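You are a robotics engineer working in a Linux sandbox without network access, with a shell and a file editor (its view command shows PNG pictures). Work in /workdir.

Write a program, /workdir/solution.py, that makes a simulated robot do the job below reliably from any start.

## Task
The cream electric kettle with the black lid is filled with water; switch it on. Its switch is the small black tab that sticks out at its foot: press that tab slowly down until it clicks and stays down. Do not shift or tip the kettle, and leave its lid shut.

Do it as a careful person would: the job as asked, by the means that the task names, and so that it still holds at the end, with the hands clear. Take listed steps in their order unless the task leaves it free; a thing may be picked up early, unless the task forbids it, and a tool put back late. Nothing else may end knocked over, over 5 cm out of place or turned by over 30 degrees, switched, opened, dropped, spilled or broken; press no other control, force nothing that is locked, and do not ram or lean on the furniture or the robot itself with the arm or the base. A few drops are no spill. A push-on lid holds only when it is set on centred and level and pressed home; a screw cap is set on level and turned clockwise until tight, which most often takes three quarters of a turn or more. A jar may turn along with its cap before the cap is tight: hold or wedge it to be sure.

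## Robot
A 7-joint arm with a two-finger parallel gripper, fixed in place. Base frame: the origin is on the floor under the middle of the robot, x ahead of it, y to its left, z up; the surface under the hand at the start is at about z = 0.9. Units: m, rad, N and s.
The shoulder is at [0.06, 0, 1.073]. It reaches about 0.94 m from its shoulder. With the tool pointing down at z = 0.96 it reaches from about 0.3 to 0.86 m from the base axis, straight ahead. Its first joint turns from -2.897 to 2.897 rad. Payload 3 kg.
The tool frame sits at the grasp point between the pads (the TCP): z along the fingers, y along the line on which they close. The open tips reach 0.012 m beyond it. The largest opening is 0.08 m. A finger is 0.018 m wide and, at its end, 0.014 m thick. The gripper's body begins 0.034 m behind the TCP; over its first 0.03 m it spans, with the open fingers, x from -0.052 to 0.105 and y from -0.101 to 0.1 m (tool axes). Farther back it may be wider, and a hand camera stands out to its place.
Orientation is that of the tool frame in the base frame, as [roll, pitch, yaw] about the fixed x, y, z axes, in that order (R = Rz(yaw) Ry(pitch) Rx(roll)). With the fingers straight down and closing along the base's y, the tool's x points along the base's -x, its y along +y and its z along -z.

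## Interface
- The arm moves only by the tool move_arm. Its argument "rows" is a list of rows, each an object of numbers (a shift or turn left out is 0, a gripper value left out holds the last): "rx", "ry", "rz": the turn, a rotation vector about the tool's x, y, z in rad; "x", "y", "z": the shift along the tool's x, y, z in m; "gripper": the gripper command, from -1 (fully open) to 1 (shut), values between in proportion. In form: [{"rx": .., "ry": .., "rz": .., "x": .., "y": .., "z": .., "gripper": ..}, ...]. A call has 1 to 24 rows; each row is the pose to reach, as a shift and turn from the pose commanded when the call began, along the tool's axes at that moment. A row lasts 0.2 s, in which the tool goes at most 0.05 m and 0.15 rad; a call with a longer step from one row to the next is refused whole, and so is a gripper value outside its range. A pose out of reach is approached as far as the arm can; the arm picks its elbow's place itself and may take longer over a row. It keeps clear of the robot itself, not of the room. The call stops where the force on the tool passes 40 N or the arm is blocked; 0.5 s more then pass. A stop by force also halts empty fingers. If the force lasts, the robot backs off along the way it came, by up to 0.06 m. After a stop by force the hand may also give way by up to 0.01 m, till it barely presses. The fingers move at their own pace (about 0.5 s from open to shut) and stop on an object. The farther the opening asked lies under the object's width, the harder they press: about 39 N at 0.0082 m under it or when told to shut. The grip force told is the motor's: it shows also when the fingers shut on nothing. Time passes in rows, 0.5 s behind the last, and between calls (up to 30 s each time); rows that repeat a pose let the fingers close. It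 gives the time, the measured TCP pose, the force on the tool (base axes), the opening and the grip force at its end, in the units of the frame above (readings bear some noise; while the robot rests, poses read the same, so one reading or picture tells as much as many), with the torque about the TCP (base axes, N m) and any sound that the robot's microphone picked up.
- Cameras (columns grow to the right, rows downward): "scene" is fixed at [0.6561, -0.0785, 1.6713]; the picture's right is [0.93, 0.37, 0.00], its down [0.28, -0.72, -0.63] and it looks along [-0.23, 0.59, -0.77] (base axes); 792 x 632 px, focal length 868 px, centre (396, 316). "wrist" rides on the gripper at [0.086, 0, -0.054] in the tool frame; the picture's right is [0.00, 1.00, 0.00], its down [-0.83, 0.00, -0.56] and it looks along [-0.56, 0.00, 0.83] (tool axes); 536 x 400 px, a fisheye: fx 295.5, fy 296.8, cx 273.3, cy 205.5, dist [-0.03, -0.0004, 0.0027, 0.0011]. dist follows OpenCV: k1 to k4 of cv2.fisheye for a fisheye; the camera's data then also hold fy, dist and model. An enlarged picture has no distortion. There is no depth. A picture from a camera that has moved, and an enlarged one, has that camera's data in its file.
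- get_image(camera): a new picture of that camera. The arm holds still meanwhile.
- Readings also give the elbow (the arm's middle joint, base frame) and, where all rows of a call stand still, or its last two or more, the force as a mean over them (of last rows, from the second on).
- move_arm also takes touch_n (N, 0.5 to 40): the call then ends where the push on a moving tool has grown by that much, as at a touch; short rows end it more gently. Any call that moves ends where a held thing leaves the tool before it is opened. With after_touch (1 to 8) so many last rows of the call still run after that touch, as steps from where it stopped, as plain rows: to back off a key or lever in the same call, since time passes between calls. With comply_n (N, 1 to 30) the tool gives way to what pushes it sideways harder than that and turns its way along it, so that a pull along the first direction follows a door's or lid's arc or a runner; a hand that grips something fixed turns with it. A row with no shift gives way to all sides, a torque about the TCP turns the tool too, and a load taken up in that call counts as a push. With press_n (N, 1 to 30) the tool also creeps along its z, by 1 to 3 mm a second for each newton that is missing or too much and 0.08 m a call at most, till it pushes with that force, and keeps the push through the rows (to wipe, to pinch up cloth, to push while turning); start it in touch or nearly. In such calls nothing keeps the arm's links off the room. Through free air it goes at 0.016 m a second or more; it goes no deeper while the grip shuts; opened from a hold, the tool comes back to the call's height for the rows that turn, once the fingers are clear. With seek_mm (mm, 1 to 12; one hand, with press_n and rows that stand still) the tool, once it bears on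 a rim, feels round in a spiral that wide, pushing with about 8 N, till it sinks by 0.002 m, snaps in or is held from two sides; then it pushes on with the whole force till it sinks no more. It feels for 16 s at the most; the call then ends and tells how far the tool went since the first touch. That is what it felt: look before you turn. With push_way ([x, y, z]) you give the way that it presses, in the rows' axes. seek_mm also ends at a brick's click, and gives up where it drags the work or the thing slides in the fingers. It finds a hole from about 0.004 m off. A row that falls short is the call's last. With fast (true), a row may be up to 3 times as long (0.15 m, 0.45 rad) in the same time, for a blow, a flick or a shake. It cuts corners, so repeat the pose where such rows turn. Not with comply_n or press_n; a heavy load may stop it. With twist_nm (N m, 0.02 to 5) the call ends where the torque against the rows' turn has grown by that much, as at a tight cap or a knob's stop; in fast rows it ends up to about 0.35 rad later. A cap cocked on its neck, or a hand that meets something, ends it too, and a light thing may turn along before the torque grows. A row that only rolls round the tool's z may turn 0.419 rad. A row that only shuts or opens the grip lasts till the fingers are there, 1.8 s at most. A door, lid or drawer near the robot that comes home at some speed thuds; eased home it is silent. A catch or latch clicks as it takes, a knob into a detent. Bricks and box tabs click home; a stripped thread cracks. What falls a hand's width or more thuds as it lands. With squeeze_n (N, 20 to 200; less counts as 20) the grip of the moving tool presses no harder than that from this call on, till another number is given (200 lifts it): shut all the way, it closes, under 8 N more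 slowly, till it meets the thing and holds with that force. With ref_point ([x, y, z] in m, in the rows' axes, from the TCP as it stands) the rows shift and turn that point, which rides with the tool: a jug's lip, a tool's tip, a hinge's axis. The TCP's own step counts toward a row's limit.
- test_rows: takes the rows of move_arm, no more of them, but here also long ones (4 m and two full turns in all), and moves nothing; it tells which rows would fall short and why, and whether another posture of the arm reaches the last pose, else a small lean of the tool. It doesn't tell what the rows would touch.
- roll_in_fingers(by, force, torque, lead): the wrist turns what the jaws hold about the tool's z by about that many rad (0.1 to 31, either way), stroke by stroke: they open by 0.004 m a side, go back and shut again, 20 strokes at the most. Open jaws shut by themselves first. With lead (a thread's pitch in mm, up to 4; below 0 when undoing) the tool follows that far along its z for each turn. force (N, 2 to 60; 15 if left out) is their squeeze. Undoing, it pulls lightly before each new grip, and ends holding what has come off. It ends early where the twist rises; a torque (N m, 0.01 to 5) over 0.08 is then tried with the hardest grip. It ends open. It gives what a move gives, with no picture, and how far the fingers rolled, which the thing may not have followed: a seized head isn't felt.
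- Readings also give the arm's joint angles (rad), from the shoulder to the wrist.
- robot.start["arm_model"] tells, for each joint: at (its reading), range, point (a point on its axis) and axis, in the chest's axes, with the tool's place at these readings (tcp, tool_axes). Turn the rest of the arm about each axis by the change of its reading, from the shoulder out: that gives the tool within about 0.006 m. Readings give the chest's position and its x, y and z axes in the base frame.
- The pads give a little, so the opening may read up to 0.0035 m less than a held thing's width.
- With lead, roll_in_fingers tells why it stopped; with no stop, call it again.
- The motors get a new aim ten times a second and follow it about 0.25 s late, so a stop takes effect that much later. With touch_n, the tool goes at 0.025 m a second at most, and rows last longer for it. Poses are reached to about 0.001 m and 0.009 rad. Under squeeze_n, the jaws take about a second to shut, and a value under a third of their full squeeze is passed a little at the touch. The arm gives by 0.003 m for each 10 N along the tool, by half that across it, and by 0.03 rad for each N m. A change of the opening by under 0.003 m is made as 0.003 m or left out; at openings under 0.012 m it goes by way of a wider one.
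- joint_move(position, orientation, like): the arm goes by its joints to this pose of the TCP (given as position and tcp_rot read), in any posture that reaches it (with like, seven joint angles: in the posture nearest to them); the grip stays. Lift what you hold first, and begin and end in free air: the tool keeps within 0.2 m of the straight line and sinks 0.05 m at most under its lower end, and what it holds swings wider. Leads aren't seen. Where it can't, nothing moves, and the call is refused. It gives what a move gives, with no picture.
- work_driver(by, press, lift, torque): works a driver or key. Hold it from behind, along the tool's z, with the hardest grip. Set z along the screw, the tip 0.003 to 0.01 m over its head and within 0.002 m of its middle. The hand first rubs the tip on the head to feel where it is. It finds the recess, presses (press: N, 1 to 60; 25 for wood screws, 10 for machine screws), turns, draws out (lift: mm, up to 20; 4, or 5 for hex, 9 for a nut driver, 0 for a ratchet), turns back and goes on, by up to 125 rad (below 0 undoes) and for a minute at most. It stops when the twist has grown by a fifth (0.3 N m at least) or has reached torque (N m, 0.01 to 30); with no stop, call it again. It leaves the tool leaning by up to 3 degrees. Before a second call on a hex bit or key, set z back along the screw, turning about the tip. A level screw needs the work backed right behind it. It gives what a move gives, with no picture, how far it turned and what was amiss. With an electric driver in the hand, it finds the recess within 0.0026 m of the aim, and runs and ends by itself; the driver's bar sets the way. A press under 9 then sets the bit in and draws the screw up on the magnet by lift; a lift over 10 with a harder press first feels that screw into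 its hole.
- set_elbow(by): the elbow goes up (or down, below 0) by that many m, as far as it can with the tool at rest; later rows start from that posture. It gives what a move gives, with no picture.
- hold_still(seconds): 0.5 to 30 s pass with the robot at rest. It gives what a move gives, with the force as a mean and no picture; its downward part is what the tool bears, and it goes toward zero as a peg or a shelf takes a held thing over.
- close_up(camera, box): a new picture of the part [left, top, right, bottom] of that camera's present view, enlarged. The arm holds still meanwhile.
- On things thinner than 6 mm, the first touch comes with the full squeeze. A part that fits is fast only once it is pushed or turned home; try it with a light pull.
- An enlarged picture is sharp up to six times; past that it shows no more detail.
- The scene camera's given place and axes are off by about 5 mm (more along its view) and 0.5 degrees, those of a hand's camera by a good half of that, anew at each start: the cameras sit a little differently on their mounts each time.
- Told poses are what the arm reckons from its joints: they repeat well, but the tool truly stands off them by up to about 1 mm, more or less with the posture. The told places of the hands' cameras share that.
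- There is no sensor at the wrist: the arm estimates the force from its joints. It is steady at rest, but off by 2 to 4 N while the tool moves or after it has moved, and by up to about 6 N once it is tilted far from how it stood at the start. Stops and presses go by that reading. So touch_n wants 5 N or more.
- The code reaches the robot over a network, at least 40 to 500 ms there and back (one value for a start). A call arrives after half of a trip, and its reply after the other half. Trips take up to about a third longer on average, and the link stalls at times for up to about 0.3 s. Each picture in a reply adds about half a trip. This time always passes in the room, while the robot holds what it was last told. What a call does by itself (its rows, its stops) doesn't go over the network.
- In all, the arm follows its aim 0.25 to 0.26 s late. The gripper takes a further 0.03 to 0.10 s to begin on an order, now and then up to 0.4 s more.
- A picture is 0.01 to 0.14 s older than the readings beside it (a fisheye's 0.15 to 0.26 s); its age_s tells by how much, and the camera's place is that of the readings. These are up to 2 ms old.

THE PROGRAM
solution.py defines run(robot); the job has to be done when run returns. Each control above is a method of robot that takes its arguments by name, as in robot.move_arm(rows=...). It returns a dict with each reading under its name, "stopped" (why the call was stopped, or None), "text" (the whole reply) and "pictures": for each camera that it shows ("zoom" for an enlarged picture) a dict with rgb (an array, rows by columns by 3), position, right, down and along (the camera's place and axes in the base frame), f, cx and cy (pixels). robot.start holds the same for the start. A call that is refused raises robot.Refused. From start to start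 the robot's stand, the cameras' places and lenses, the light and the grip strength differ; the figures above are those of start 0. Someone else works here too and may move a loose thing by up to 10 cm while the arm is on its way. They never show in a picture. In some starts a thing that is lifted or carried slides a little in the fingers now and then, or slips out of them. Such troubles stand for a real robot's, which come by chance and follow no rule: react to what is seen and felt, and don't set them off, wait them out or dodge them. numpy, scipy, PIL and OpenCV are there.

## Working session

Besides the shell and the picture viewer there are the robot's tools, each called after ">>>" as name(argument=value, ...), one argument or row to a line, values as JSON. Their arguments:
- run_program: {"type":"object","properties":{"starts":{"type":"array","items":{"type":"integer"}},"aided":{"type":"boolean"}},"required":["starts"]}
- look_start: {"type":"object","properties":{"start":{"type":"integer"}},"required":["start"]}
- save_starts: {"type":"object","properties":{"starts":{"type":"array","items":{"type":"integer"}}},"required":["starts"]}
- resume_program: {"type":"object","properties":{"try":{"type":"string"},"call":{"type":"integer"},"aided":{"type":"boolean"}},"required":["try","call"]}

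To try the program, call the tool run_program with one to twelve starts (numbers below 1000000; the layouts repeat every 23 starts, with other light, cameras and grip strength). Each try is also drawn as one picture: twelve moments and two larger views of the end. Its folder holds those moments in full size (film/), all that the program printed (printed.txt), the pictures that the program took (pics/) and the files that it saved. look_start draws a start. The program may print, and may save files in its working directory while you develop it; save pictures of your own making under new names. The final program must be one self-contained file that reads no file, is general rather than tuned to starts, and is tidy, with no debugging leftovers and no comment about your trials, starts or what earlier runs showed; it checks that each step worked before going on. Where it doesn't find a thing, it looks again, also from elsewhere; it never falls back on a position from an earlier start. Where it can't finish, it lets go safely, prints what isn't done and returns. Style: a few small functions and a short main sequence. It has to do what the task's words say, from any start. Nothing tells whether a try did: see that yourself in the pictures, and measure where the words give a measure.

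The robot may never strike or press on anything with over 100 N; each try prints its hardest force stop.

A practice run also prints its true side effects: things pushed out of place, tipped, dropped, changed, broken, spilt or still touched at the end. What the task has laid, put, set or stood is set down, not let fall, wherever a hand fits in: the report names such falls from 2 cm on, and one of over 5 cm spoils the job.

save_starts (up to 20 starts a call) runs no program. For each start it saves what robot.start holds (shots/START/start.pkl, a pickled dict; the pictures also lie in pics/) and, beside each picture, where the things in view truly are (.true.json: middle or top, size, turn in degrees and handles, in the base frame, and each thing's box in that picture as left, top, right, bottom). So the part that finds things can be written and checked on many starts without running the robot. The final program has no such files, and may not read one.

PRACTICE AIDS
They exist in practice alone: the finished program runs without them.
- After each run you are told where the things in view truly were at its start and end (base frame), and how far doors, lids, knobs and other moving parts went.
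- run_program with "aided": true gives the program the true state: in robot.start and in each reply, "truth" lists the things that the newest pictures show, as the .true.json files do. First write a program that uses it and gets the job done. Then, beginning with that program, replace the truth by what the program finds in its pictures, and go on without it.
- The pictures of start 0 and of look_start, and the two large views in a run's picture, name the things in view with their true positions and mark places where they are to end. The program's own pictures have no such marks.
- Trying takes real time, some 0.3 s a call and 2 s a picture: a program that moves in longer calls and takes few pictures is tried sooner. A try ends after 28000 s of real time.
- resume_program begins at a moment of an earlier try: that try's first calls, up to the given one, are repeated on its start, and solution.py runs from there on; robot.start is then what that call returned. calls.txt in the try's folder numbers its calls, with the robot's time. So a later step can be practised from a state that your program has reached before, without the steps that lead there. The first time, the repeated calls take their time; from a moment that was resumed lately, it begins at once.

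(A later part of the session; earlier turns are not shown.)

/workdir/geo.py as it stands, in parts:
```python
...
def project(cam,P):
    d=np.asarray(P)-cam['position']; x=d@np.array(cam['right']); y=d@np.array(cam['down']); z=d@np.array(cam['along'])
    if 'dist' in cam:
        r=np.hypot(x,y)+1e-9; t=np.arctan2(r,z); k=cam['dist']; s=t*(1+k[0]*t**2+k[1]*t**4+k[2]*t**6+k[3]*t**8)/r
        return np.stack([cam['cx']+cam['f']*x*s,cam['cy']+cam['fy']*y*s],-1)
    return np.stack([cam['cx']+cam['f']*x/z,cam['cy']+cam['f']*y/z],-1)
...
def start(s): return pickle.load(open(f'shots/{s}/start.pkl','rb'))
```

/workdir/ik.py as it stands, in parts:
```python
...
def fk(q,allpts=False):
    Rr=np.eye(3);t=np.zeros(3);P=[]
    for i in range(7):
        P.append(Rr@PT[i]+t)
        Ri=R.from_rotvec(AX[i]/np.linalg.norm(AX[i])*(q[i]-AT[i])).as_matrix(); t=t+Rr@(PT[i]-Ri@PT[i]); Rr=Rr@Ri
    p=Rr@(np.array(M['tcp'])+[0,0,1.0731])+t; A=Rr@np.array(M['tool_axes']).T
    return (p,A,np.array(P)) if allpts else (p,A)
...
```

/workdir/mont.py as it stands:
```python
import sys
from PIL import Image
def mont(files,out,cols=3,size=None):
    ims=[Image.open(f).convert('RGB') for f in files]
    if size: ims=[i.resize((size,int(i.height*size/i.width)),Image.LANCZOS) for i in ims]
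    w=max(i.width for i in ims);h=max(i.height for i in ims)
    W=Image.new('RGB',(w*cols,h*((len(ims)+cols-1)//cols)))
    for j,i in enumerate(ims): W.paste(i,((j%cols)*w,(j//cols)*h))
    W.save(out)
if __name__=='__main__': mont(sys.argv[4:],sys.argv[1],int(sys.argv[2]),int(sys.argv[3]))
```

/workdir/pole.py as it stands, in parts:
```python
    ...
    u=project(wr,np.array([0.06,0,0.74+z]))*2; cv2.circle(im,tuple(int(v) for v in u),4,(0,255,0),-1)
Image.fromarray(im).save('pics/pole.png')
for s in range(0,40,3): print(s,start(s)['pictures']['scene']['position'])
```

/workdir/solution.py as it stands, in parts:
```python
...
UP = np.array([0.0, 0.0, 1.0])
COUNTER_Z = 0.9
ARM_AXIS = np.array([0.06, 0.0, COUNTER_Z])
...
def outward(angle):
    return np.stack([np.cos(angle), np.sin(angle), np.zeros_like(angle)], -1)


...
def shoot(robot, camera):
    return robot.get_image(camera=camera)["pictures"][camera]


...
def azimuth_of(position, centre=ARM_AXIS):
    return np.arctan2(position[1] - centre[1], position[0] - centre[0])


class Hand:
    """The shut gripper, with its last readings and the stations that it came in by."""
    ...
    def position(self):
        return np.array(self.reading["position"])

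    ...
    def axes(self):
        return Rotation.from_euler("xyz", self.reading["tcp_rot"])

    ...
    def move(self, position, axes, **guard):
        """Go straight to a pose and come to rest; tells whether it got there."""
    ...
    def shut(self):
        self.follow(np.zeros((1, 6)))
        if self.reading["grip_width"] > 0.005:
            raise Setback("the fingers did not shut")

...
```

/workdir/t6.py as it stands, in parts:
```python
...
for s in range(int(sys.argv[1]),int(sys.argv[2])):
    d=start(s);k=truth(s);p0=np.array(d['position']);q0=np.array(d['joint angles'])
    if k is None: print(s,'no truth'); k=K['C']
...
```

>>> run_program(
  starts=[109,214,211,289,287,272,216,278,296,241,299,231],
)

```text
start 109: the program ran to its end; ended at 33 s after 24 calls; force stops 0; side effects: none; picture: runs/020_start109/film.png
truly, at the start (base frame, m): kettle switch middle [0.256, 0.685, 0.938], turned to -0.0 degrees (shut 0.0, open 14.0); spoon middle [-0.054, 0.662, 0.992], turned -45.0 degrees; utensil crock middle [-0.06, 0.668, 0.965], turned -45.0 degrees
truly, at the end (base frame, m): kettle switch middle [0.256, 0.685, 0.938], turned to -0.0 degrees (shut 0.0, open 14.0); spoon middle [-0.054, 0.662, 0.992], turned -45.0 degrees; utensil crock middle [-0.06, 0.668, 0.965], turned -45.0 degrees; kettle lid middle [0.151, 0.717, 1.115], turned to -0.0 degrees (shut 0.0, open 82.0)
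truly, parts that move: kettle switch turns from 0 (shut) to 14 (open) degrees: -0 at the start, -0 to -0 on the way, -0 at the end; kettle lid turns from 0 (shut) to 82 (open) degrees: -0 at the start, -0 to -0 on the way, -0 at the end
Setback: the hand did not get to the kettle.
Setback: the hand did not get to the kettle.
Setback: the hand did not get to the kettle.
Setback: the hand did not get to the kettle.
Not done: the kettle could not be seen to be switched on.

start 214: the program ran to its end; ended at 66 s after 76 calls; force stops 0; side effects: none; picture: runs/020_start214/film.png
truly, at the start (base frame, m): kettle switch middle [0.22, 0.65, 0.938], turned to -0.0 degrees (shut 0.0, open 14.0); spoon middle [-0.09, 0.627, 0.992], turned -45.0 degrees; utensil crock middle [-0.096, 0.633, 0.965], turned -45.0 degrees; kettle lid middle [0.115, 0.682, 1.115], turned to -0.0 degrees (shut 0.0, open 82.0); kettle middle [0.135, 0.701, 1.014], turned 45.0 degrees
truly, at the end (base frame, m): kettle switch middle [0.22, 0.65, 0.938], turned to -0.0 degrees (shut 0.0, open 14.0); spoon middle [-0.09, 0.627, 0.992], turned -45.0 degrees; utensil crock middle [-0.096, 0.633, 0.965], turned -45.0 degrees; kettle lid middle [0.115, 0.682, 1.115], turned to -0.0 degrees (shut 0.0, open 82.0)
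truly, parts that move: kettle switch turns from 0 (shut) to 14 (open) degrees: -0 at the start, -0 to -0 on the way, -0 at the end; kettle lid turns from 0 (shut) to 82 (open) degrees: -0 at the start, -0 to -0 on the way, -0 at the end
Setback: the kettle was not found.
Setback: the kettle was not found.
Setback: the kettle was not found.
Setback: the kettle was not found.
Not done: the kettle could not be seen to be switched on.

start 211: the program ran to its end; ended at 60 s after 36 calls; force stops 0; side effects: none; picture: runs/020_start211/film.png
truly, at the start (base frame, m): kettle switch middle [0.221, 0.65, 0.938], turned to -0.0 degrees (shut 0.0, open 14.0); kettle lid middle [0.115, 0.682, 1.115], turned to -0.0 degrees (shut 0.0, open 82.0); dishwasher wall switch middle [0.463, 0.647, 1.143], turned to 7.0 degrees (shut -7.0, open 7.0); kettle middle [0.135, 0.701, 1.014], turned 45.0 degrees; kettle base plug middle [0.352, 0.762, 1.04], turned -45.0 degrees; kettle base middle [0.115, 0.677, 0.911], turned -45.0 degrees; kettle base cord middle [0.293, 0.752, 0.926]; utensil crock middle [-0.095, 0.633, 0.965], turned -45.0 degrees
truly, at the end (base frame, m): kettle switch middle [0.22, 0.65, 0.928], turned to 14.0 degrees (shut 0.0, open 14.0); dishwasher wall switch middle [0.463, 0.647, 1.143], turned to 7.0 degrees (shut -7.0, open 7.0); kettle base plug middle [0.352, 0.762, 1.04], turned -45.0 degrees; kettle lid middle [0.115, 0.682, 1.115], turned to -0.0 degrees (shut 0.0, open 82.0); kettle middle [0.135, 0.701, 1.014], turned 45.0 degrees; kettle base cord middle [0.293, 0.752, 0.926]; kettle base middle [0.115, 0.677, 0.911], turned -45.0 degrees; spoon middle [-0.09, 0.627, 0.992], turned -45.0 degrees; utensil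 crock middle [-0.095, 0.633, 0.965], turned -45.0 degrees
truly, parts that move: kettle switch turns from 0 (shut) to 14 (open) degrees: -0 at the start, -0 to 14 on the way, 14 at the end; kettle lid turns from 0 (shut) to 82 (open) degrees: -0 at the start, -0 to -0 on the way, -0 at the end; dishwasher wall switch turns from -7 (shut) to 7 (open) degrees: 7 at the start, 7 to 7 on the way, 7 at the end
The kettle is on: its tab stays down and its lamp is lit.

start 289: the program ran to its end; ended at 52 s after 32 calls; force stops 0; side effects: none; picture: runs/020_start289/film.png
truly, at the start (base frame, m): kettle switch middle [0.221, 0.65, 0.938], turned to -0.0 degrees (shut 0.0, open 14.0); kettle lid middle [0.115, 0.682, 1.115], turned to -0.0 degrees (shut 0.0, open 82.0); kettle middle [0.135, 0.701, 1.014], turned 45.0 degrees; dishwasher wall switch middle [0.463, 0.647, 1.143], turned to 7.0 degrees (shut -7.0, open 7.0); kettle base plug middle [0.352, 0.762, 1.04], turned -45.0 degrees; kettle base middle [0.115, 0.677, 0.911], turned -45.0 degrees; kettle base cord middle [0.293, 0.752, 0.926]; utensil crock middle [-0.095, 0.633, 0.965], turned -45.0 degrees
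truly, at the end (base frame, m): kettle switch middle [0.22, 0.65, 0.928], turned to 14.0 degrees (shut 0.0, open 14.0); dishwasher wall switch middle [0.463, 0.647, 1.143], turned to 7.0 degrees (shut -7.0, open 7.0); kettle base plug middle [0.352, 0.762, 1.04], turned -45.0 degrees; kettle lid middle [0.115, 0.682, 1.115], turned to -0.0 degrees (shut 0.0, open 82.0); kettle middle [0.135, 0.701, 1.014], turned 45.0 degrees; kettle base cord middle [0.293, 0.752, 0.926]; kettle base middle [0.115, 0.677, 0.911], turned -45.0 degrees; spoon middle [-0.09, 0.627, 0.992], turned -45.0 degrees; utensil crock middle [-0.095, 0.633, 0.965], turned -45.0 degrees
truly, parts that move: kettle switch turns from 0 (shut) to 14 (open) degrees: -0 at the start, -0 to 14 on the way, 14 at the end; kettle lid turns from 0 (shut) to 82 (open) degrees: -0 at the start, -0 to -0 on the way, -0 at the end; dishwasher wall switch turns from -7 (shut) to 7 (open) degrees: 7 at the start, 7 to 7 on the way, 7 at the end
The kettle is on: its tab stays down and its lamp is lit.

start 287: the program ran to its end; ended at 42 s after 27 calls; force stops 0; side effects: none; picture: runs/020_start287/film.png
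truly, at the start (base frame, m): kettle switch middle [0.22, 0.65, 0.938], turned to -0.0 degrees (shut 0.0, open 14.0); spoon middle [-0.09, 0.627, 0.992], turned -45.0 degrees; kettle lid middle [0.115, 0.682, 1.115], turned to -0.0 degrees (shut 0.0, open 82.0); utensil crock middle [-0.096, 0.633, 0.965], turned -45.0 degrees; kettle middle [0.135, 0.701, 1.014], turned 45.0 degrees; kettle base middle [0.114, 0.677, 0.911], turned -45.0 degrees
truly, at the end (base frame, m): kettle switch middle [0.219, 0.65, 0.928], turned to 14.0 degrees (shut 0.0, open 14.0); kettle base plug middle [0.352, 0.762, 1.04], turned -45.0 degrees; kettle lid middle [0.115, 0.682, 1.115], turned to -0.0 degrees (shut 0.0, open 82.0); kettle middle [0.135, 0.701, 1.014], turned 45.0 degrees; kettle base cord middle [0.293, 0.752, 0.926]; kettle base middle [0.114, 0.677, 0.911], turned -45.0 degrees; spoon middle [-0.09, 0.627, 0.992], turned -45.0 degrees; utensil crock middle [-0.096, 0.633, 0.965], turned -45.0 degrees
truly, parts that move: kettle switch turns from 0 (shut) to 14 (open) degrees: -0 at the start, -0 to 14 on the way, 14 at the end; kettle lid turns from 0 (shut) to 82 (open) degrees: -0 at the start, -0 to -0 on the way, -0 at the end; dishwasher wall switch turns from -7 (shut) to 7 (open) degrees: 7 at the start, 7 to 7 on the way, 7 at the end
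The kettle is on: its tab stays down and its lamp is lit.

start 272: the program ran to its end; ended at 55 s after 33 calls; force stops 0; side effects: none; picture: runs/020_start272/film.png
truly, at the start (base frame, m): kettle switch middle [0.256, 0.685, 0.938], turned to -0.0 degrees (shut 0.0, open 14.0); spoon middle [-0.054, 0.662, 0.992], turned -45.0 degrees; utensil crock middle [-0.06, 0.668, 0.965], turned -45.0 degrees; kettle lid middle [0.15, 0.717, 1.115], turned to -0.0 degrees (shut 0.0, open 82.0)
truly, at the end (base frame, m): kettle switch middle [0.255, 0.686, 0.928], turned to 14.0 degrees (shut 0.0, open 14.0); kettle base plug middle [0.387, 0.798, 1.04], turned -45.0 degrees; kettle lid middle [0.15, 0.717, 1.115], turned to -0.0 degrees (shut 0.0, open 82.0); kettle middle [0.17, 0.736, 1.014], turned 45.0 degrees; kettle base cord middle [0.328, 0.787, 0.926]; kettle base middle [0.15, 0.713, 0.911], turned -45.0 degrees; spoon middle [-0.054, 0.662, 0.992], turned -45.0 degrees; utensil crock middle [-0.06, 0.668, 0.965], turned -45.0 degrees
truly, parts that move: kettle switch turns from 0 (shut) to 14 (open) degrees: -0 at the start, -0 to 14 on the way, 14 at the end; kettle lid turns from 0 (shut) to 82 (open) degrees: -0 at the start, -0 to -0 on the way, -0 at the end; dishwasher wall switch turns from -7 (shut) to 7 (open) degrees: 7 at the start, 7 to 7 on the way, 7 at the end
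The kettle is on: its tab stays down and its lamp is lit.

start 216: the program ran to its end; ended at 55 s after 36 calls; force stops 0; side effects: none; picture: runs/020_start216/film.png
truly, at the start (base frame, m): kettle switch middle [0.221, 0.65, 0.938], turned to -0.0 degrees (shut 0.0, open 14.0)
truly, at the end (base frame, m): kettle switch middle [0.22, 0.65, 0.928], turned to 14.0 degrees (shut 0.0, open 14.0); dishwasher wall switch middle [0.463, 0.647, 1.143], turned to 7.0 degrees (shut -7.0, open 7.0); kettle base plug middle [0.352, 0.762, 1.04], turned -45.0 degrees; kettle lid middle [0.115, 0.682, 1.115], turned to -0.0 degrees (shut 0.0, open 82.0); kettle middle [0.135, 0.701, 1.014], turned 45.0 degrees; kettle base cord middle [0.293, 0.752, 0.926]; kettle base middle [0.115, 0.677, 0.911], turned -45.0 degrees; spoon middle [-0.09, 0.627, 0.992], turned -45.0 degrees; utensil crock middle [-0.095, 0.633, 0.965], turned -45.0 degrees
truly, parts that move: kettle switch turns from 0 (shut) to 14 (open) degrees: -0 at the start, -0 to 14 on the way, 14 at the end; kettle lid turns from 0 (shut) to 82 (open) degrees: -0 at the start, -0 to -0 on the way, -0 at the end; dishwasher wall switch turns from -7 (shut) to 7 (open) degrees: 7 at the start, 7 to 7 on the way, 7 at the end
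The kettle is on: its tab stays down and its lamp is lit.

start 278: the program ran to its end; ended at 52 s after 34 calls; force stops 0; side effects: none; picture: runs/020_start278/film.png
truly, at the start (base frame, m): kettle switch middle [0.256, 0.685, 0.938], turned to -0.0 degrees (shut 0.0, open 14.0)
truly, at the end (base frame, m): kettle switch middle [0.255, 0.685, 0.928], turned to 14.0 degrees (shut 0.0, open 14.0); dishwasher wall switch middle [0.498, 0.682, 1.143], turned to 7.0 degrees (shut -7.0, open 7.0); kettle base plug middle [0.388, 0.798, 1.04], turned -45.0 degrees; kettle lid middle [0.151, 0.717, 1.115], turned to -0.0 degrees (shut 0.0, open 82.0); kettle middle [0.171, 0.736, 1.014], turned 45.0 degrees; kettle base cord middle [0.328, 0.787, 0.926]; kettle base middle [0.15, 0.713, 0.911], turned -45.0 degrees; spoon middle [-0.054, 0.662, 0.992], turned -45.0 degrees; utensil crock middle [-0.06, 0.668, 0.965], turned -45.0 degrees
truly, parts that move: kettle switch turns from 0 (shut) to 14 (open) degrees: -0 at the start, -0 to 14 on the way, 14 at the end; kettle lid turns from 0 (shut) to 82 (open) degrees: -0 at the start, -0 to -0 on the way, -0 at the end; dishwasher wall switch turns from -7 (shut) to 7 (open) degrees: 7 at the start, 7 to 7 on the way, 7 at the end
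The kettle is on: its tab stays down and its lamp is lit.

start 296: the program ran to its end; ended at 51 s after 32 calls; force stops 0; side effects: none; picture: runs/020_start296/film.png
truly, at the start (base frame, m): kettle switch middle [0.256, 0.685, 0.938], turned to -0.0 degrees (shut 0.0, open 14.0); spoon middle [-0.054, 0.662, 0.992], turned -45.0 degrees; kettle lid middle [0.15, 0.717, 1.115], turned to -0.0 degrees (shut 0.0, open 82.0); utensil crock middle [-0.06, 0.668, 0.965], turned -45.0 degrees; kettle middle [0.17, 0.736, 1.014], turned 45.0 degrees; kettle base middle [0.15, 0.713, 0.911], turned -45.0 degrees
truly, at the end (base frame, m): kettle switch middle [0.255, 0.686, 0.928], turned to 14.0 degrees (shut 0.0, open 14.0); dishwasher wall switch middle [0.498, 0.682, 1.143], turned to 7.0 degrees (shut -7.0, open 7.0); kettle base plug middle [0.387, 0.798, 1.04], turned -45.0 degrees; kettle lid middle [0.15, 0.717, 1.115], turned to -0.0 degrees (shut 0.0, open 82.0); kettle middle [0.17, 0.736, 1.014], turned 45.0 degrees; kettle base cord middle [0.328, 0.787, 0.926]; kettle base middle [0.15, 0.713, 0.911], turned -45.0 degrees; spoon middle [-0.054, 0.662, 0.992], turned -45.0 degrees; utensil crock middle [-0.06, 0.668, 0.965], turned -45.0 degrees
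truly, parts that move: kettle switch turns from 0 (shut) to 14 (open) degrees: -0 at the start, -0 to 14 on the way, 14 at the end; kettle lid turns from 0 (shut) to 82 (open) degrees: -0 at the start, -0 to -0 on the way, -0 at the end; dishwasher wall switch turns from -7 (shut) to 7 (open) degrees: 7 at the start, 7 to 7 on the way, 7 at the end
The kettle is on: its tab stays down and its lamp is lit.

start 241: the program ran to its end; ended at 44 s after 29 calls; force stops 0; side effects: none; picture: runs/020_start241/film.png
truly, at the start (base frame, m): kettle switch middle [0.221, 0.65, 0.938], turned to -0.0 degrees (shut 0.0, open 14.0); spoon middle [-0.09, 0.627, 0.992], turned -45.0 degrees; utensil crock middle [-0.095, 0.633, 0.965], turned -45.0 degrees; kettle lid middle [0.115, 0.682, 1.115], turned to -0.0 degrees (shut 0.0, open 82.0)
truly, at the end (base frame, m): kettle switch middle [0.22, 0.65, 0.928], turned to 14.0 degrees (shut 0.0, open 14.0); kettle base plug middle [0.352, 0.762, 1.04], turned -45.0 degrees; kettle lid middle [0.115, 0.682, 1.115], turned to -0.0 degrees (shut 0.0, open 82.0); kettle middle [0.135, 0.701, 1.014], turned 45.0 degrees; kettle base cord middle [0.293, 0.752, 0.926]; kettle base middle [0.115, 0.677, 0.911], turned -45.0 degrees; spoon middle [-0.09, 0.627, 0.992], turned -45.0 degrees; utensil crock middle [-0.095, 0.633, 0.965], turned -45.0 degrees
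truly, parts that move: kettle switch turns from 0 (shut) to 14 (open) degrees: -0 at the start, -0 to 14 on the way, 14 at the end; kettle lid turns from 0 (shut) to 82 (open) degrees: -0 at the start, -0 to -0 on the way, -0 at the end; dishwasher wall switch turns from -7 (shut) to 7 (open) degrees: 7 at the start, 7 to 7 on the way, 7 at the end
The kettle is on: its tab stays down and its lamp is lit.

start 299: the program ran to its end; ended at 51 s after 30 calls; force stops 0; side effects: none; picture: runs/020_start299/film.png
truly, at the start (base frame, m): kettle switch middle [0.615, 0.353, 0.938], turned to -0.0 degrees (shut 0.0, open 14.0); kettle lid middle [0.563, 0.451, 1.115], turned to -0.0 degrees (shut 0.0, open 82.0); kettle middle [0.591, 0.45, 1.014], turned 0.0 degrees; dishwasher wall switch middle [0.785, 0.18, 1.143], turned to 7.0 degrees (shut -7.0, open 7.0); kettle base plug middle [0.788, 0.34, 1.04], turned -90.0 degrees; spoon middle [0.38, 0.557, 0.992], turned -90.0 degrees; kettle base middle [0.56, 0.448, 0.911], turned -90.0 degrees; kettle base cord middle [0.739, 0.374, 0.926]; utensil crock middle [0.38, 0.565, 0.965], turned -90.0 degrees
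truly, at the end (base frame, m): kettle switch middle [0.615, 0.354, 0.928], turned to 14.0 degrees (shut 0.0, open 14.0); dishwasher wall switch middle [0.785, 0.18, 1.143], turned to 7.0 degrees (shut -7.0, open 7.0); kettle base plug middle [0.788, 0.34, 1.04], turned -90.0 degrees; kettle lid middle [0.563, 0.451, 1.115], turned to -0.0 degrees (shut 0.0, open 82.0); kettle middle [0.591, 0.45, 1.014], turned 0.0 degrees; kettle base cord middle [0.739, 0.374, 0.926]; kettle base middle [0.56, 0.448, 0.911], turned -90.0 degrees; spoon middle [0.38, 0.557, 0.992], turned -90.0 degrees; utensil crock middle [0.38, 0.565, 0.965], turned -90.0 degrees
truly, parts that move: kettle switch turns from 0 (shut) to 14 (open) degrees: -0 at the start, -0 to 14 on the way, 14 at the end; kettle lid turns from 0 (shut) to 82 (open) degrees: -0 at the start, -0 to -0 on the way, -0 at the end; dishwasher wall switch turns from -7 (shut) to 7 (open) degrees: 7 at the start, 7 to 7 on the way, 7 at the end
The kettle is on: its tab stays down and its lamp is lit.

start 231: the program ran to its end; ended at 45 s after 31 calls; force stops 0; side effects: none; picture: runs/020_start231/film.png
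truly, at the start (base frame, m): kettle switch middle [0.221, 0.65, 0.938], turned to -0.0 degrees (shut 0.0, open 14.0); spoon middle [-0.09, 0.627, 0.992], turned -45.0 degrees; utensil crock middle [-0.095, 0.633, 0.965], turned -45.0 degrees; kettle lid middle [0.115, 0.682, 1.115], turned to -0.0 degrees (shut 0.0, open 82.0); kettle middle [0.135, 0.701, 1.014], turned 45.0 degrees
truly, at the end (base frame, m): kettle switch middle [0.22, 0.65, 0.928], turned to 14.0 degrees (shut 0.0, open 14.0); kettle base plug middle [0.352, 0.762, 1.04], turned -45.0 degrees; kettle lid middle [0.115, 0.682, 1.115], turned to -0.0 degrees (shut 0.0, open 82.0); kettle middle [0.135, 0.701, 1.014], turned 45.0 degrees; kettle base cord middle [0.293, 0.752, 0.926]; kettle base middle [0.115, 0.677, 0.911], turned -45.0 degrees; spoon middle [-0.09, 0.627, 0.992], turned -45.0 degrees; utensil crock middle [-0.095, 0.633, 0.965], turned -45.0 degrees
truly, parts that move: kettle switch turns from 0 (shut) to 14 (open) degrees: -0 at the start, -0 to 14 on the way, 14 at the end; kettle lid turns from 0 (shut) to 82 (open) degrees: -0 at the start, -0 to -0 on the way, -0 at the end; dishwasher wall switch turns from -7 (shut) to 7 (open) degrees: 7 at the start, 7 to 7 on the way, 7 at the end
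The kettle is on: its tab stays down and its lamp is lit.
```

```bash
cd /workdir && cp solution.py main_v5.py && cat >> solution.py <<'E'


def run(robot):
    hand = Hand(robot); hand.shut()
    az = azimuth_of(hand.position)
    print(hand.reading["joint angles"], hand.position)
    for name, d in (("out", 0.1 * outward(az)), ("cw", 0.1 * outward(az - np.pi / 2)), ("up", 0.08 * UP), ("down", -0.05 * UP), ("goal", np.array([0.24, 0.38, 1.185]) - hand.position)):
        s = hand.axes.inv().apply(d)
        r = robot.test_rows(rows=[dict(x=float(s[0] * t), y=float(s[1] * t), z=float(s[2] * t)) for t in (0.25, 0.5, 0.75, 1)])
        print(name, "::", r["text"][:420].replace("\n", " | "))
    for like in (None, [1.1, 0, 0, 2, 0, 1.2, 1.1], hand.reading["joint angles"]):
        try:
            r = robot.joint_move(position=[0.24, 0.38, 1.185], orientation=hand.reading["tcp_rot"], **({"like": like} if like else {})); print("OK", like, r["joint angles"]); break
        except robot.Refused as e:
            print("REFUSED", like, e)
E
```

```text
(no output)
```

>>> run_program(
  starts=[109,214],
  aided=true,
)

```text
start 109: the program ran to its end; ended at 4 s after 9 calls; force stops 0; side effects: none; picture: runs/021_start109/film.png
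truly, at the start (base frame, m): kettle switch middle [0.256, 0.685, 0.938], turned to -0.0 degrees (shut 0.0, open 14.0); spoon middle [-0.054, 0.662, 0.992], turned -45.0 degrees; utensil crock middle [-0.06, 0.668, 0.965], turned -45.0 degrees
truly, at the end (base frame, m): kettle switch middle [0.256, 0.685, 0.938], turned to -0.0 degrees (shut 0.0, open 14.0); spoon middle [-0.054, 0.662, 0.992], turned -45.0 degrees; utensil crock middle [-0.06, 0.668, 0.965], turned -45.0 degrees
truly, parts that move: kettle switch turns from 0 (shut) to 14 (open) degrees: -0 at the start, -0 to -0 on the way, -0 at the end
[0.925, -0.702, 0.867, 2.133, 0.517, 1.518, 1.627] [-0.1562  0.3796  1.1929]
out :: every row is in reach
cw :: every row is in reach
up :: would fall short: row 4 (row 4: the arm would meet the robot's body; short by 0.01 m and 0.0 rad; no clear posture reaches the last pose from here; it does with the tool turned by [0.0, -0.262, 0.0] rad about the base axes)
down :: every row is in reach
goal :: would fall short: row 1, 2, 3, 4 (row 1: the arm would meet the robot's body; short by 0.011 m and 0.0 rad; another posture of the arm reaches the last pose)
REFUSED None it found no way there; nothing moved
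REFUSED [1.1, 0, 0, 2, 0, 1.2, 1.1] it found no way there; nothing moved
REFUSED [0.925, -0.702, 0.867, 2.133, 0.517, 1.518, 1.627] it found no way there; nothing moved

start 214: the program ran to its end; ended at 2 s after 9 calls; force stops 0; side effects: none; picture: runs/021_start214/film.png
truly, at the start (base frame, m): kettle switch middle [0.22, 0.65, 0.938], turned to -0.0 degrees (shut 0.0, open 14.0); spoon middle [-0.09, 0.627, 0.992], turned -45.0 degrees; utensil crock middle [-0.096, 0.633, 0.965], turned -45.0 degrees; kettle lid middle [0.115, 0.682, 1.115], turned to -0.0 degrees (shut 0.0, open 82.0); kettle middle [0.135, 0.701, 1.014], turned 45.0 degrees
truly, at the end (base frame, m): kettle switch middle [0.22, 0.65, 0.938], turned to -0.0 degrees (shut 0.0, open 14.0); spoon middle [-0.09, 0.627, 0.992], turned -45.0 degrees; utensil crock middle [-0.096, 0.633, 0.965], turned -45.0 degrees; kettle lid middle [0.115, 0.682, 1.115], turned to -0.0 degrees (shut 0.0, open 82.0); kettle middle [0.135, 0.701, 1.014], turned 45.0 degrees
truly, parts that move: kettle switch turns from 0 (shut) to 14 (open) degrees: -0 at the start, -0 to -0 on the way, -0 at the end; kettle lid turns from 0 (shut) to 82 (open) degrees: -0 at the start, -0 to -0 on the way, -0 at the end
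[0.763, -0.918, 0.85, 2.265, 0.641, 1.585, 1.377] [-0.0984  0.3661  1.1727]
out :: every row is in reach
cw :: would fall short: row 2, 3, 4 (row 2: the arm would meet the robot's body; short by 0.012 m and 0.0 rad; another posture of the arm reaches the last pose)
up :: every row is in reach
down :: every row is in reach
goal :: would fall short: row 1, 2, 3, 4 (row 1: the arm would meet the robot's body; short by 0.053 m and 0.0 rad; another posture of the arm reaches the last pose)
REFUSED None it found no way there; nothing moved
REFUSED [1.1, 0, 0, 2, 0, 1.2, 1.1] it found no way there; nothing moved
REFUSED [0.763, -0.918, 0.85, 2.265, 0.641, 1.585, 1.377] it found no way there; nothing moved
```

View /workdir/runs/020_start214/film.png

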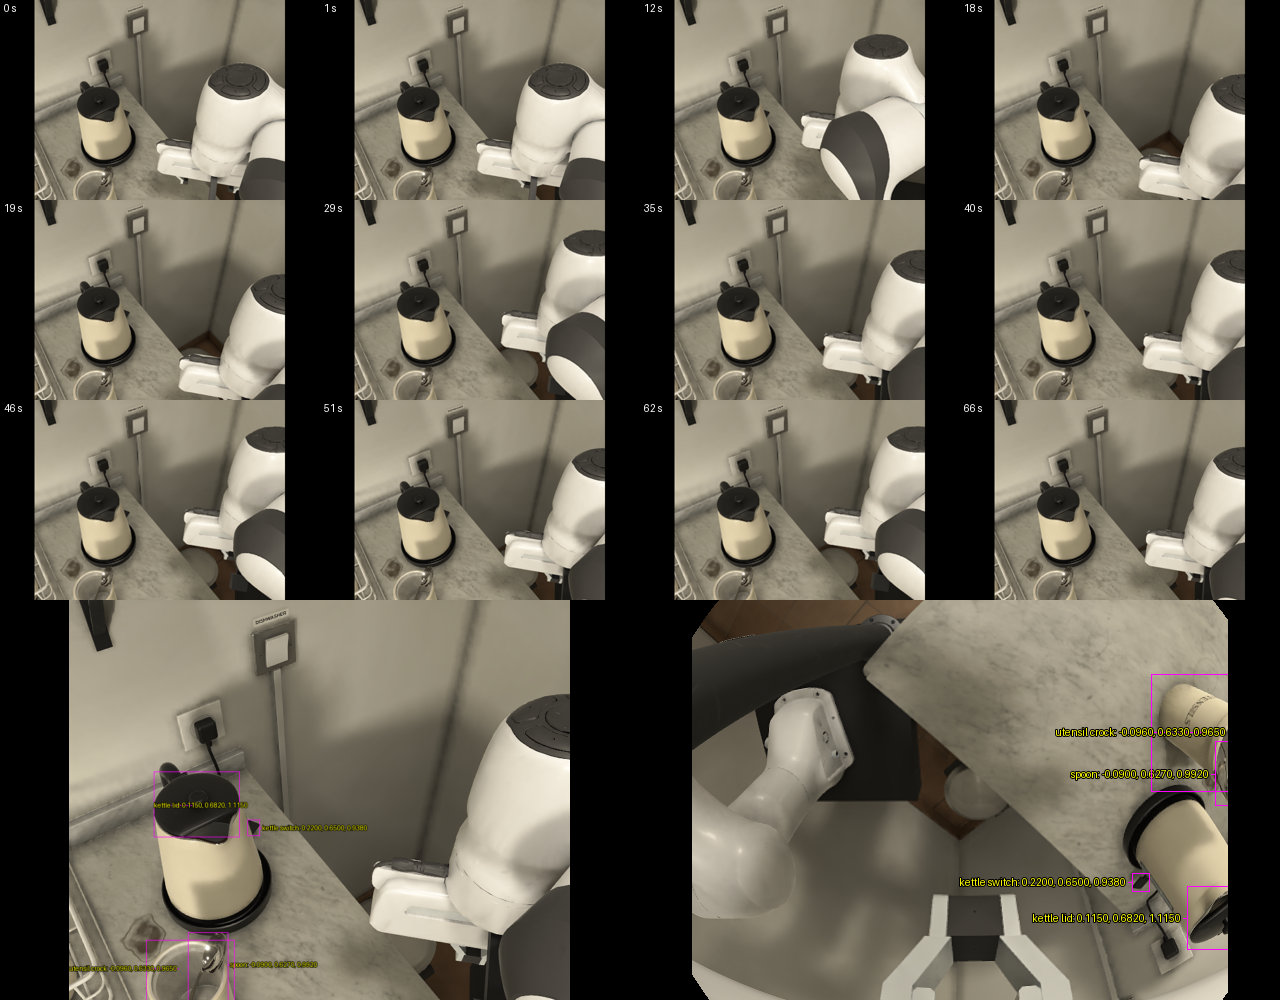

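```bash
cd /workdir && cp main_v5.py solution.py && cat >> solution.py <<'E'


def run(robot):
    hand = Hand(robot); hand.shut()
    az = azimuth_of(hand.position); z = hand.position[2] - COUNTER_Z
    for r in (0.46, 0.49, 0.52, 0.55, 0.58):
        ok = hand.move(ARM_AXIS + r * outward(az) + z * UP, hand.axes)
        print(r, ok, hand.reading["joint angles"], hand.reading["elbow"])
        try:
            r = robot.joint_move(position=[0.22, 0.36, 1.185], orientation=hand.reading["tcp_rot"], like=[1.1, 0, 0, 2, 0, 1.2, 1.1]); print("OK", r["clock"] - hand.reading["clock"], r["joint angles"]); break
        except robot.Refused as e:
            print("REFUSED", e)
E
python mont.py pics/m.png 3 700 shots/4/pics/000_scene.png shots/214/pics/000_wrist.png shots/202/pics/000_wrist.png shots/39/pics/000_scene.png shots/18/pics/000_scene.png shots/231/pics/000_wrist.png
```

```text
(no output)
```

>>> run_program(
  starts=[109,214],
  aided=true,
)

```text
start 109: the program ran to its end; ended at 10 s after 11 calls; force stops 0; side effects: none; picture: runs/022_start109/film.png
truly, at the start (base frame, m): kettle switch middle [0.256, 0.685, 0.938], turned to -0.0 degrees (shut 0.0, open 14.0); spoon middle [-0.054, 0.662, 0.992], turned -45.0 degrees; utensil crock middle [-0.06, 0.668, 0.965], turned -45.0 degrees
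truly, at the end (base frame, m): kettle switch middle [0.256, 0.685, 0.938], turned to -0.0 degrees (shut 0.0, open 14.0); spoon middle [-0.054, 0.662, 0.992], turned -45.0 degrees; utensil crock middle [-0.06, 0.668, 0.965], turned -45.0 degrees; kettle lid middle [0.151, 0.717, 1.115], turned to -0.0 degrees (shut 0.0, open 82.0)
truly, parts that move: kettle switch turns from 0 (shut) to 14 (open) degrees: -0 at the start, -0 to -0 on the way, -0 at the end; kettle lid turns from 0 (shut) to 82 (open) degrees: -0 at the start, -0 to -0 on the way, -0 at the end
0.46 True [0.67, -0.824, 1.002, 2.047, 0.668, 1.613, 1.518] [-0.141, -0.0711, 1.32]
REFUSED it found no way there; nothing moved
0.49 True [0.433, -0.984, 1.079, 1.937, 0.84, 1.744, 1.421] [-0.19, -0.035, 1.28]
REFUSED it found no way there; nothing moved
0.52 True [0.312, -1.009, 1.138, 1.833, 0.902, 1.778, 1.422] [-0.2, -0.005, 1.2711]
REFUSED it found no way there; nothing moved
0.55 True [0.211, -1.012, 1.194, 1.724, 0.944, 1.801, 1.443] [-0.2021, 0.0221, 1.2661]
REFUSED it found no way there; nothing moved
0.58 True [0.117, -0.99, 1.269, 1.611, 0.96, 1.799, 1.485] [-0.198, 0.049, 1.267]
REFUSED it found no way there; nothing moved

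start 214: the program ran to its end; ended at 8 s after 11 calls; force stops 0; side effects: none; picture: runs/022_start214/film.png
truly, at the start (base frame, m): kettle switch middle [0.22, 0.65, 0.938], turned to -0.0 degrees (shut 0.0, open 14.0); spoon middle [-0.09, 0.627, 0.992], turned -45.0 degrees; utensil crock middle [-0.096, 0.633, 0.965], turned -45.0 degrees; kettle lid middle [0.115, 0.682, 1.115], turned to -0.0 degrees (shut 0.0, open 82.0); kettle middle [0.135, 0.701, 1.014], turned 45.0 degrees
truly, at the end (base frame, m): spoon middle [-0.09, 0.627, 0.992], turned -45.0 degrees; utensil crock middle [-0.096, 0.633, 0.965], turned -45.0 degrees; kettle lid middle [0.115, 0.682, 1.115], turned to -0.0 degrees (shut 0.0, open 82.0); kettle middle [0.135, 0.701, 1.014], turned 45.0 degrees; cereal bowl middle [-0.115, 0.875, 0.954], turned -45.0 degrees; kettle base middle [0.114, 0.677, 0.911], turned -45.0 degrees
truly, parts that move: kettle switch turns from 0 (shut) to 14 (open) degrees: -0 at the start, -0 to -0 on the way, -0 at the end; kettle lid turns from 0 (shut) to 82 (open) degrees: -0 at the start, -0 to -0 on the way, -0 at the end
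0.46 True [0.264, -1.248, 0.993, 2.051, 0.991, 1.89, 1.161] [-0.2331, -0.008, 1.2157]
REFUSED it found no way there; nothing moved
0.49 True [0.202, -1.208, 1.045, 1.962, 1.012, 1.874, 1.197] [-0.229, 0.013, 1.2241]
REFUSED it found no way there; nothing moved
0.52 True [0.117, -1.211, 1.086, 1.862, 1.063, 1.895, 1.22] [-0.229, 0.0401, 1.22]
REFUSED it found no way there; nothing moved
0.55 True [0.045, -1.18, 1.141, 1.759, 1.084, 1.883, 1.262] [-0.2219, 0.0619, 1.2251]
REFUSED it found no way there; nothing moved
0.58 True [-0.03, -1.152, 1.197, 1.649, 1.103, 1.878, 1.307] [-0.2139, 0.0851, 1.2289]
REFUSED it found no way there; nothing moved
```

View /workdir/pics/m.png

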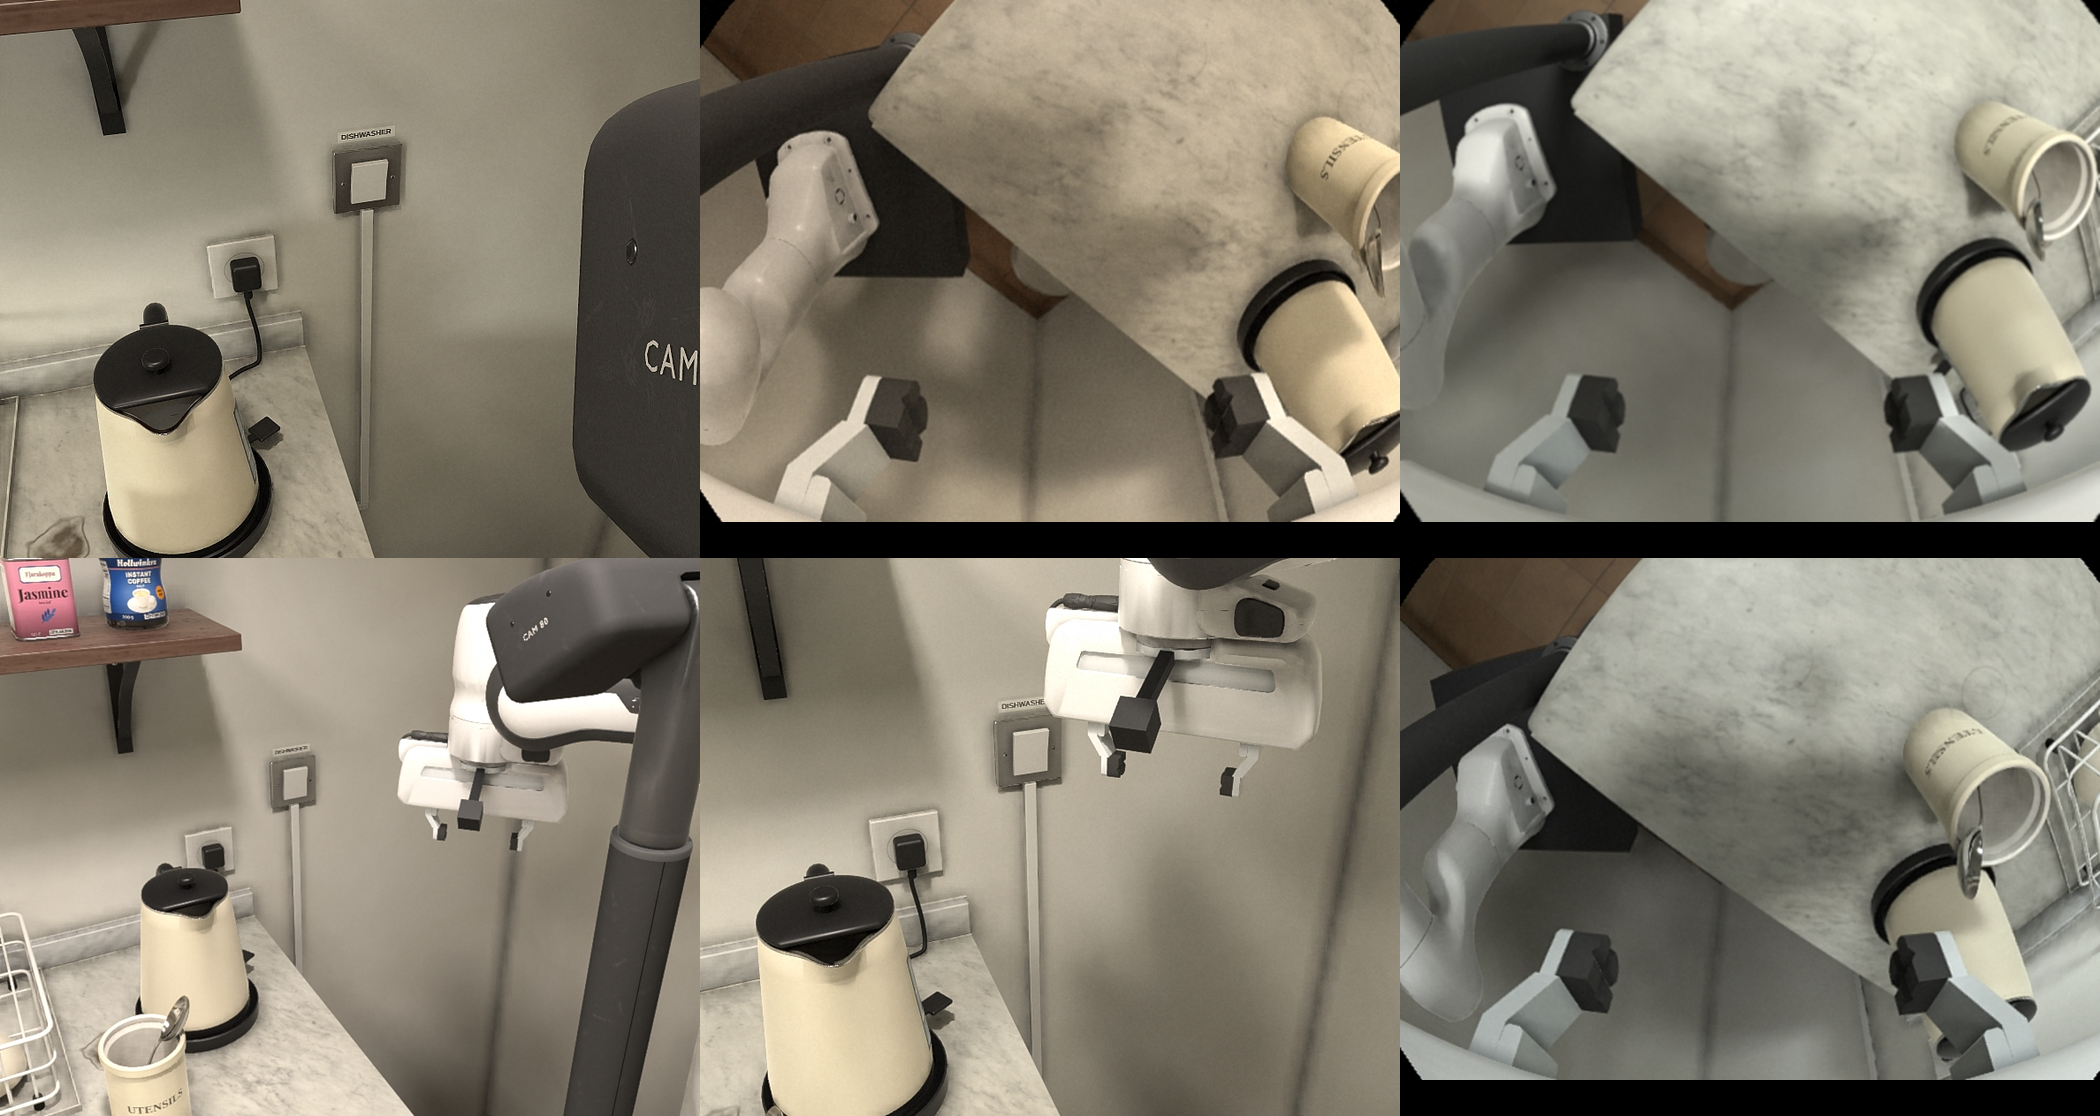

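```bash
cd /workdir && cp main_v5.py solution.py && cat > pole2.py <<'E'
from ik import *
np.set_printoptions(precision=3,suppress=True)
ims=[]
for s,c in ((39,'scene'),(214,'wrist'),(202,'wrist'),(231,'wrist'),(109,'wrist'),(4,'scene')):
    cam=start(s)['pictures'][c]; f=700/cam['rgb'].shape[1]; im=cv2.resize(cam['rgb'],None,fx=f,fy=f)
    for z in np.arange(0.75,1.8,0.05):
        P=np.array([-0.162,0.176,z])
        if (P-cam['position'])@cam['along']>0.01 or c=='wrist':
            u=project(cam,P)*f; cv2.circle(im,tuple(int(v) for v in u),3,(255,0,0),-1); cv2.putText(im,'%.2f'%z,tuple(int(v) for v in u),0,.4,(255,255,0))
    cv2.putText(im,str(s),(300,30),0,1,(255,0,0),2)
    o=np.zeros((560,700,3),np.uint8);o[:im.shape[0]]=im[:560];ims.append(o); print(s,c,cam['position'])
Image.fromarray(np.vstack([np.hstack(ims[:3]),np.hstack(ims[3:])])).save('pics/pole.png')
for s in (109,214,202,231,241,247,261,15,19):
    d=start(s);p,A,P=fk(np.array(d['joint angles']),True);print(s,d['joint angles'],'elbow',P[3],d['elbow'],'wrist',P[4],'tcp',p)
E
python pole2.py
```

```text
39 scene [-0.659  0.23   1.632]
214 wrist [-0.186  0.366  1.227]
202 wrist [-0.138  0.413  1.263]
231 wrist [-0.235  0.438  1.249]
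109 wrist [-0.243  0.379  1.247]
4 scene [-0.249  0.267  1.619]
109 [0.925, -0.702, 0.867, 2.133, 0.517, 1.518, 1.627] elbow [-0.089 -0.093  1.349] [-0.0879, -0.0918, 1.3489] wrist [-0.151  0.292  1.4  ] tcp [-0.156  0.379  1.193]
214 [0.763, -0.918, 0.85, 2.265, 0.641, 1.585, 1.377] elbow [-0.14  -0.106  1.308] [-0.14, -0.1061, 1.3082] wrist [-0.116  0.28   1.38 ] tcp [-0.099  0.366  1.173]
202 [1.307, -0.464, 0.424, 2.14, 0.187, 1.433, 1.663] elbow [ 0.008 -0.063  1.389] [0.0081, -0.0631, 1.3893] wrist [-0.044  0.326  1.416] tcp [-0.052  0.413  1.209]
231 [1.936, -0.237, 0.072, 2.012, 0.017, 1.367, 2.0] elbow [0.052 0.003 1.4  ] [0.0533, 0.0031, 1.3992] wrist [-0.113  0.359  1.402] tcp [-0.15   0.439  1.195]
241 [1.984, -0.122, 0.04, 1.702, 0.005, 1.56, 2.025] elbow [0.04  0.038 1.397] [0.0388, 0.038, 1.397] wrist [-0.129  0.384  1.476] tcp [-0.168  0.464  1.269]
247 [1.623, -0.185, 0.34, 1.904, 0.061, 1.412, 1.948] elbow [0.032 0.017 1.398] [0.032, 0.0171, 1.3981] wrist [-0.118  0.38   1.419] tcp [-0.15   0.462  1.212]
261 [1.333, -0.384, 0.417, 1.963, 0.152, 1.536, 1.717] elbow [ 0.016 -0.039  1.394] [0.016, -0.0391, 1.3941] wrist [-0.053  0.342  1.461] tcp [-0.065  0.428  1.254]
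15 [1.857, -0.154, 0.124, 1.733, 0.019, 1.56, 1.979] elbow [0.041 0.028 1.398] [0.0409, 0.0292, 1.398] wrist [-0.113  0.381  1.477] tcp [-0.148  0.462  1.27 ]
19 [1.969, -0.26, 0.051, 1.902, 0.014, 1.499, 2.014] elbow [ 0.057 -0.003  1.4  ] [0.0569, -0.0031, 1.4001] wrist [-0.112  0.347  1.454] tcp [-0.15   0.427  1.247]
```

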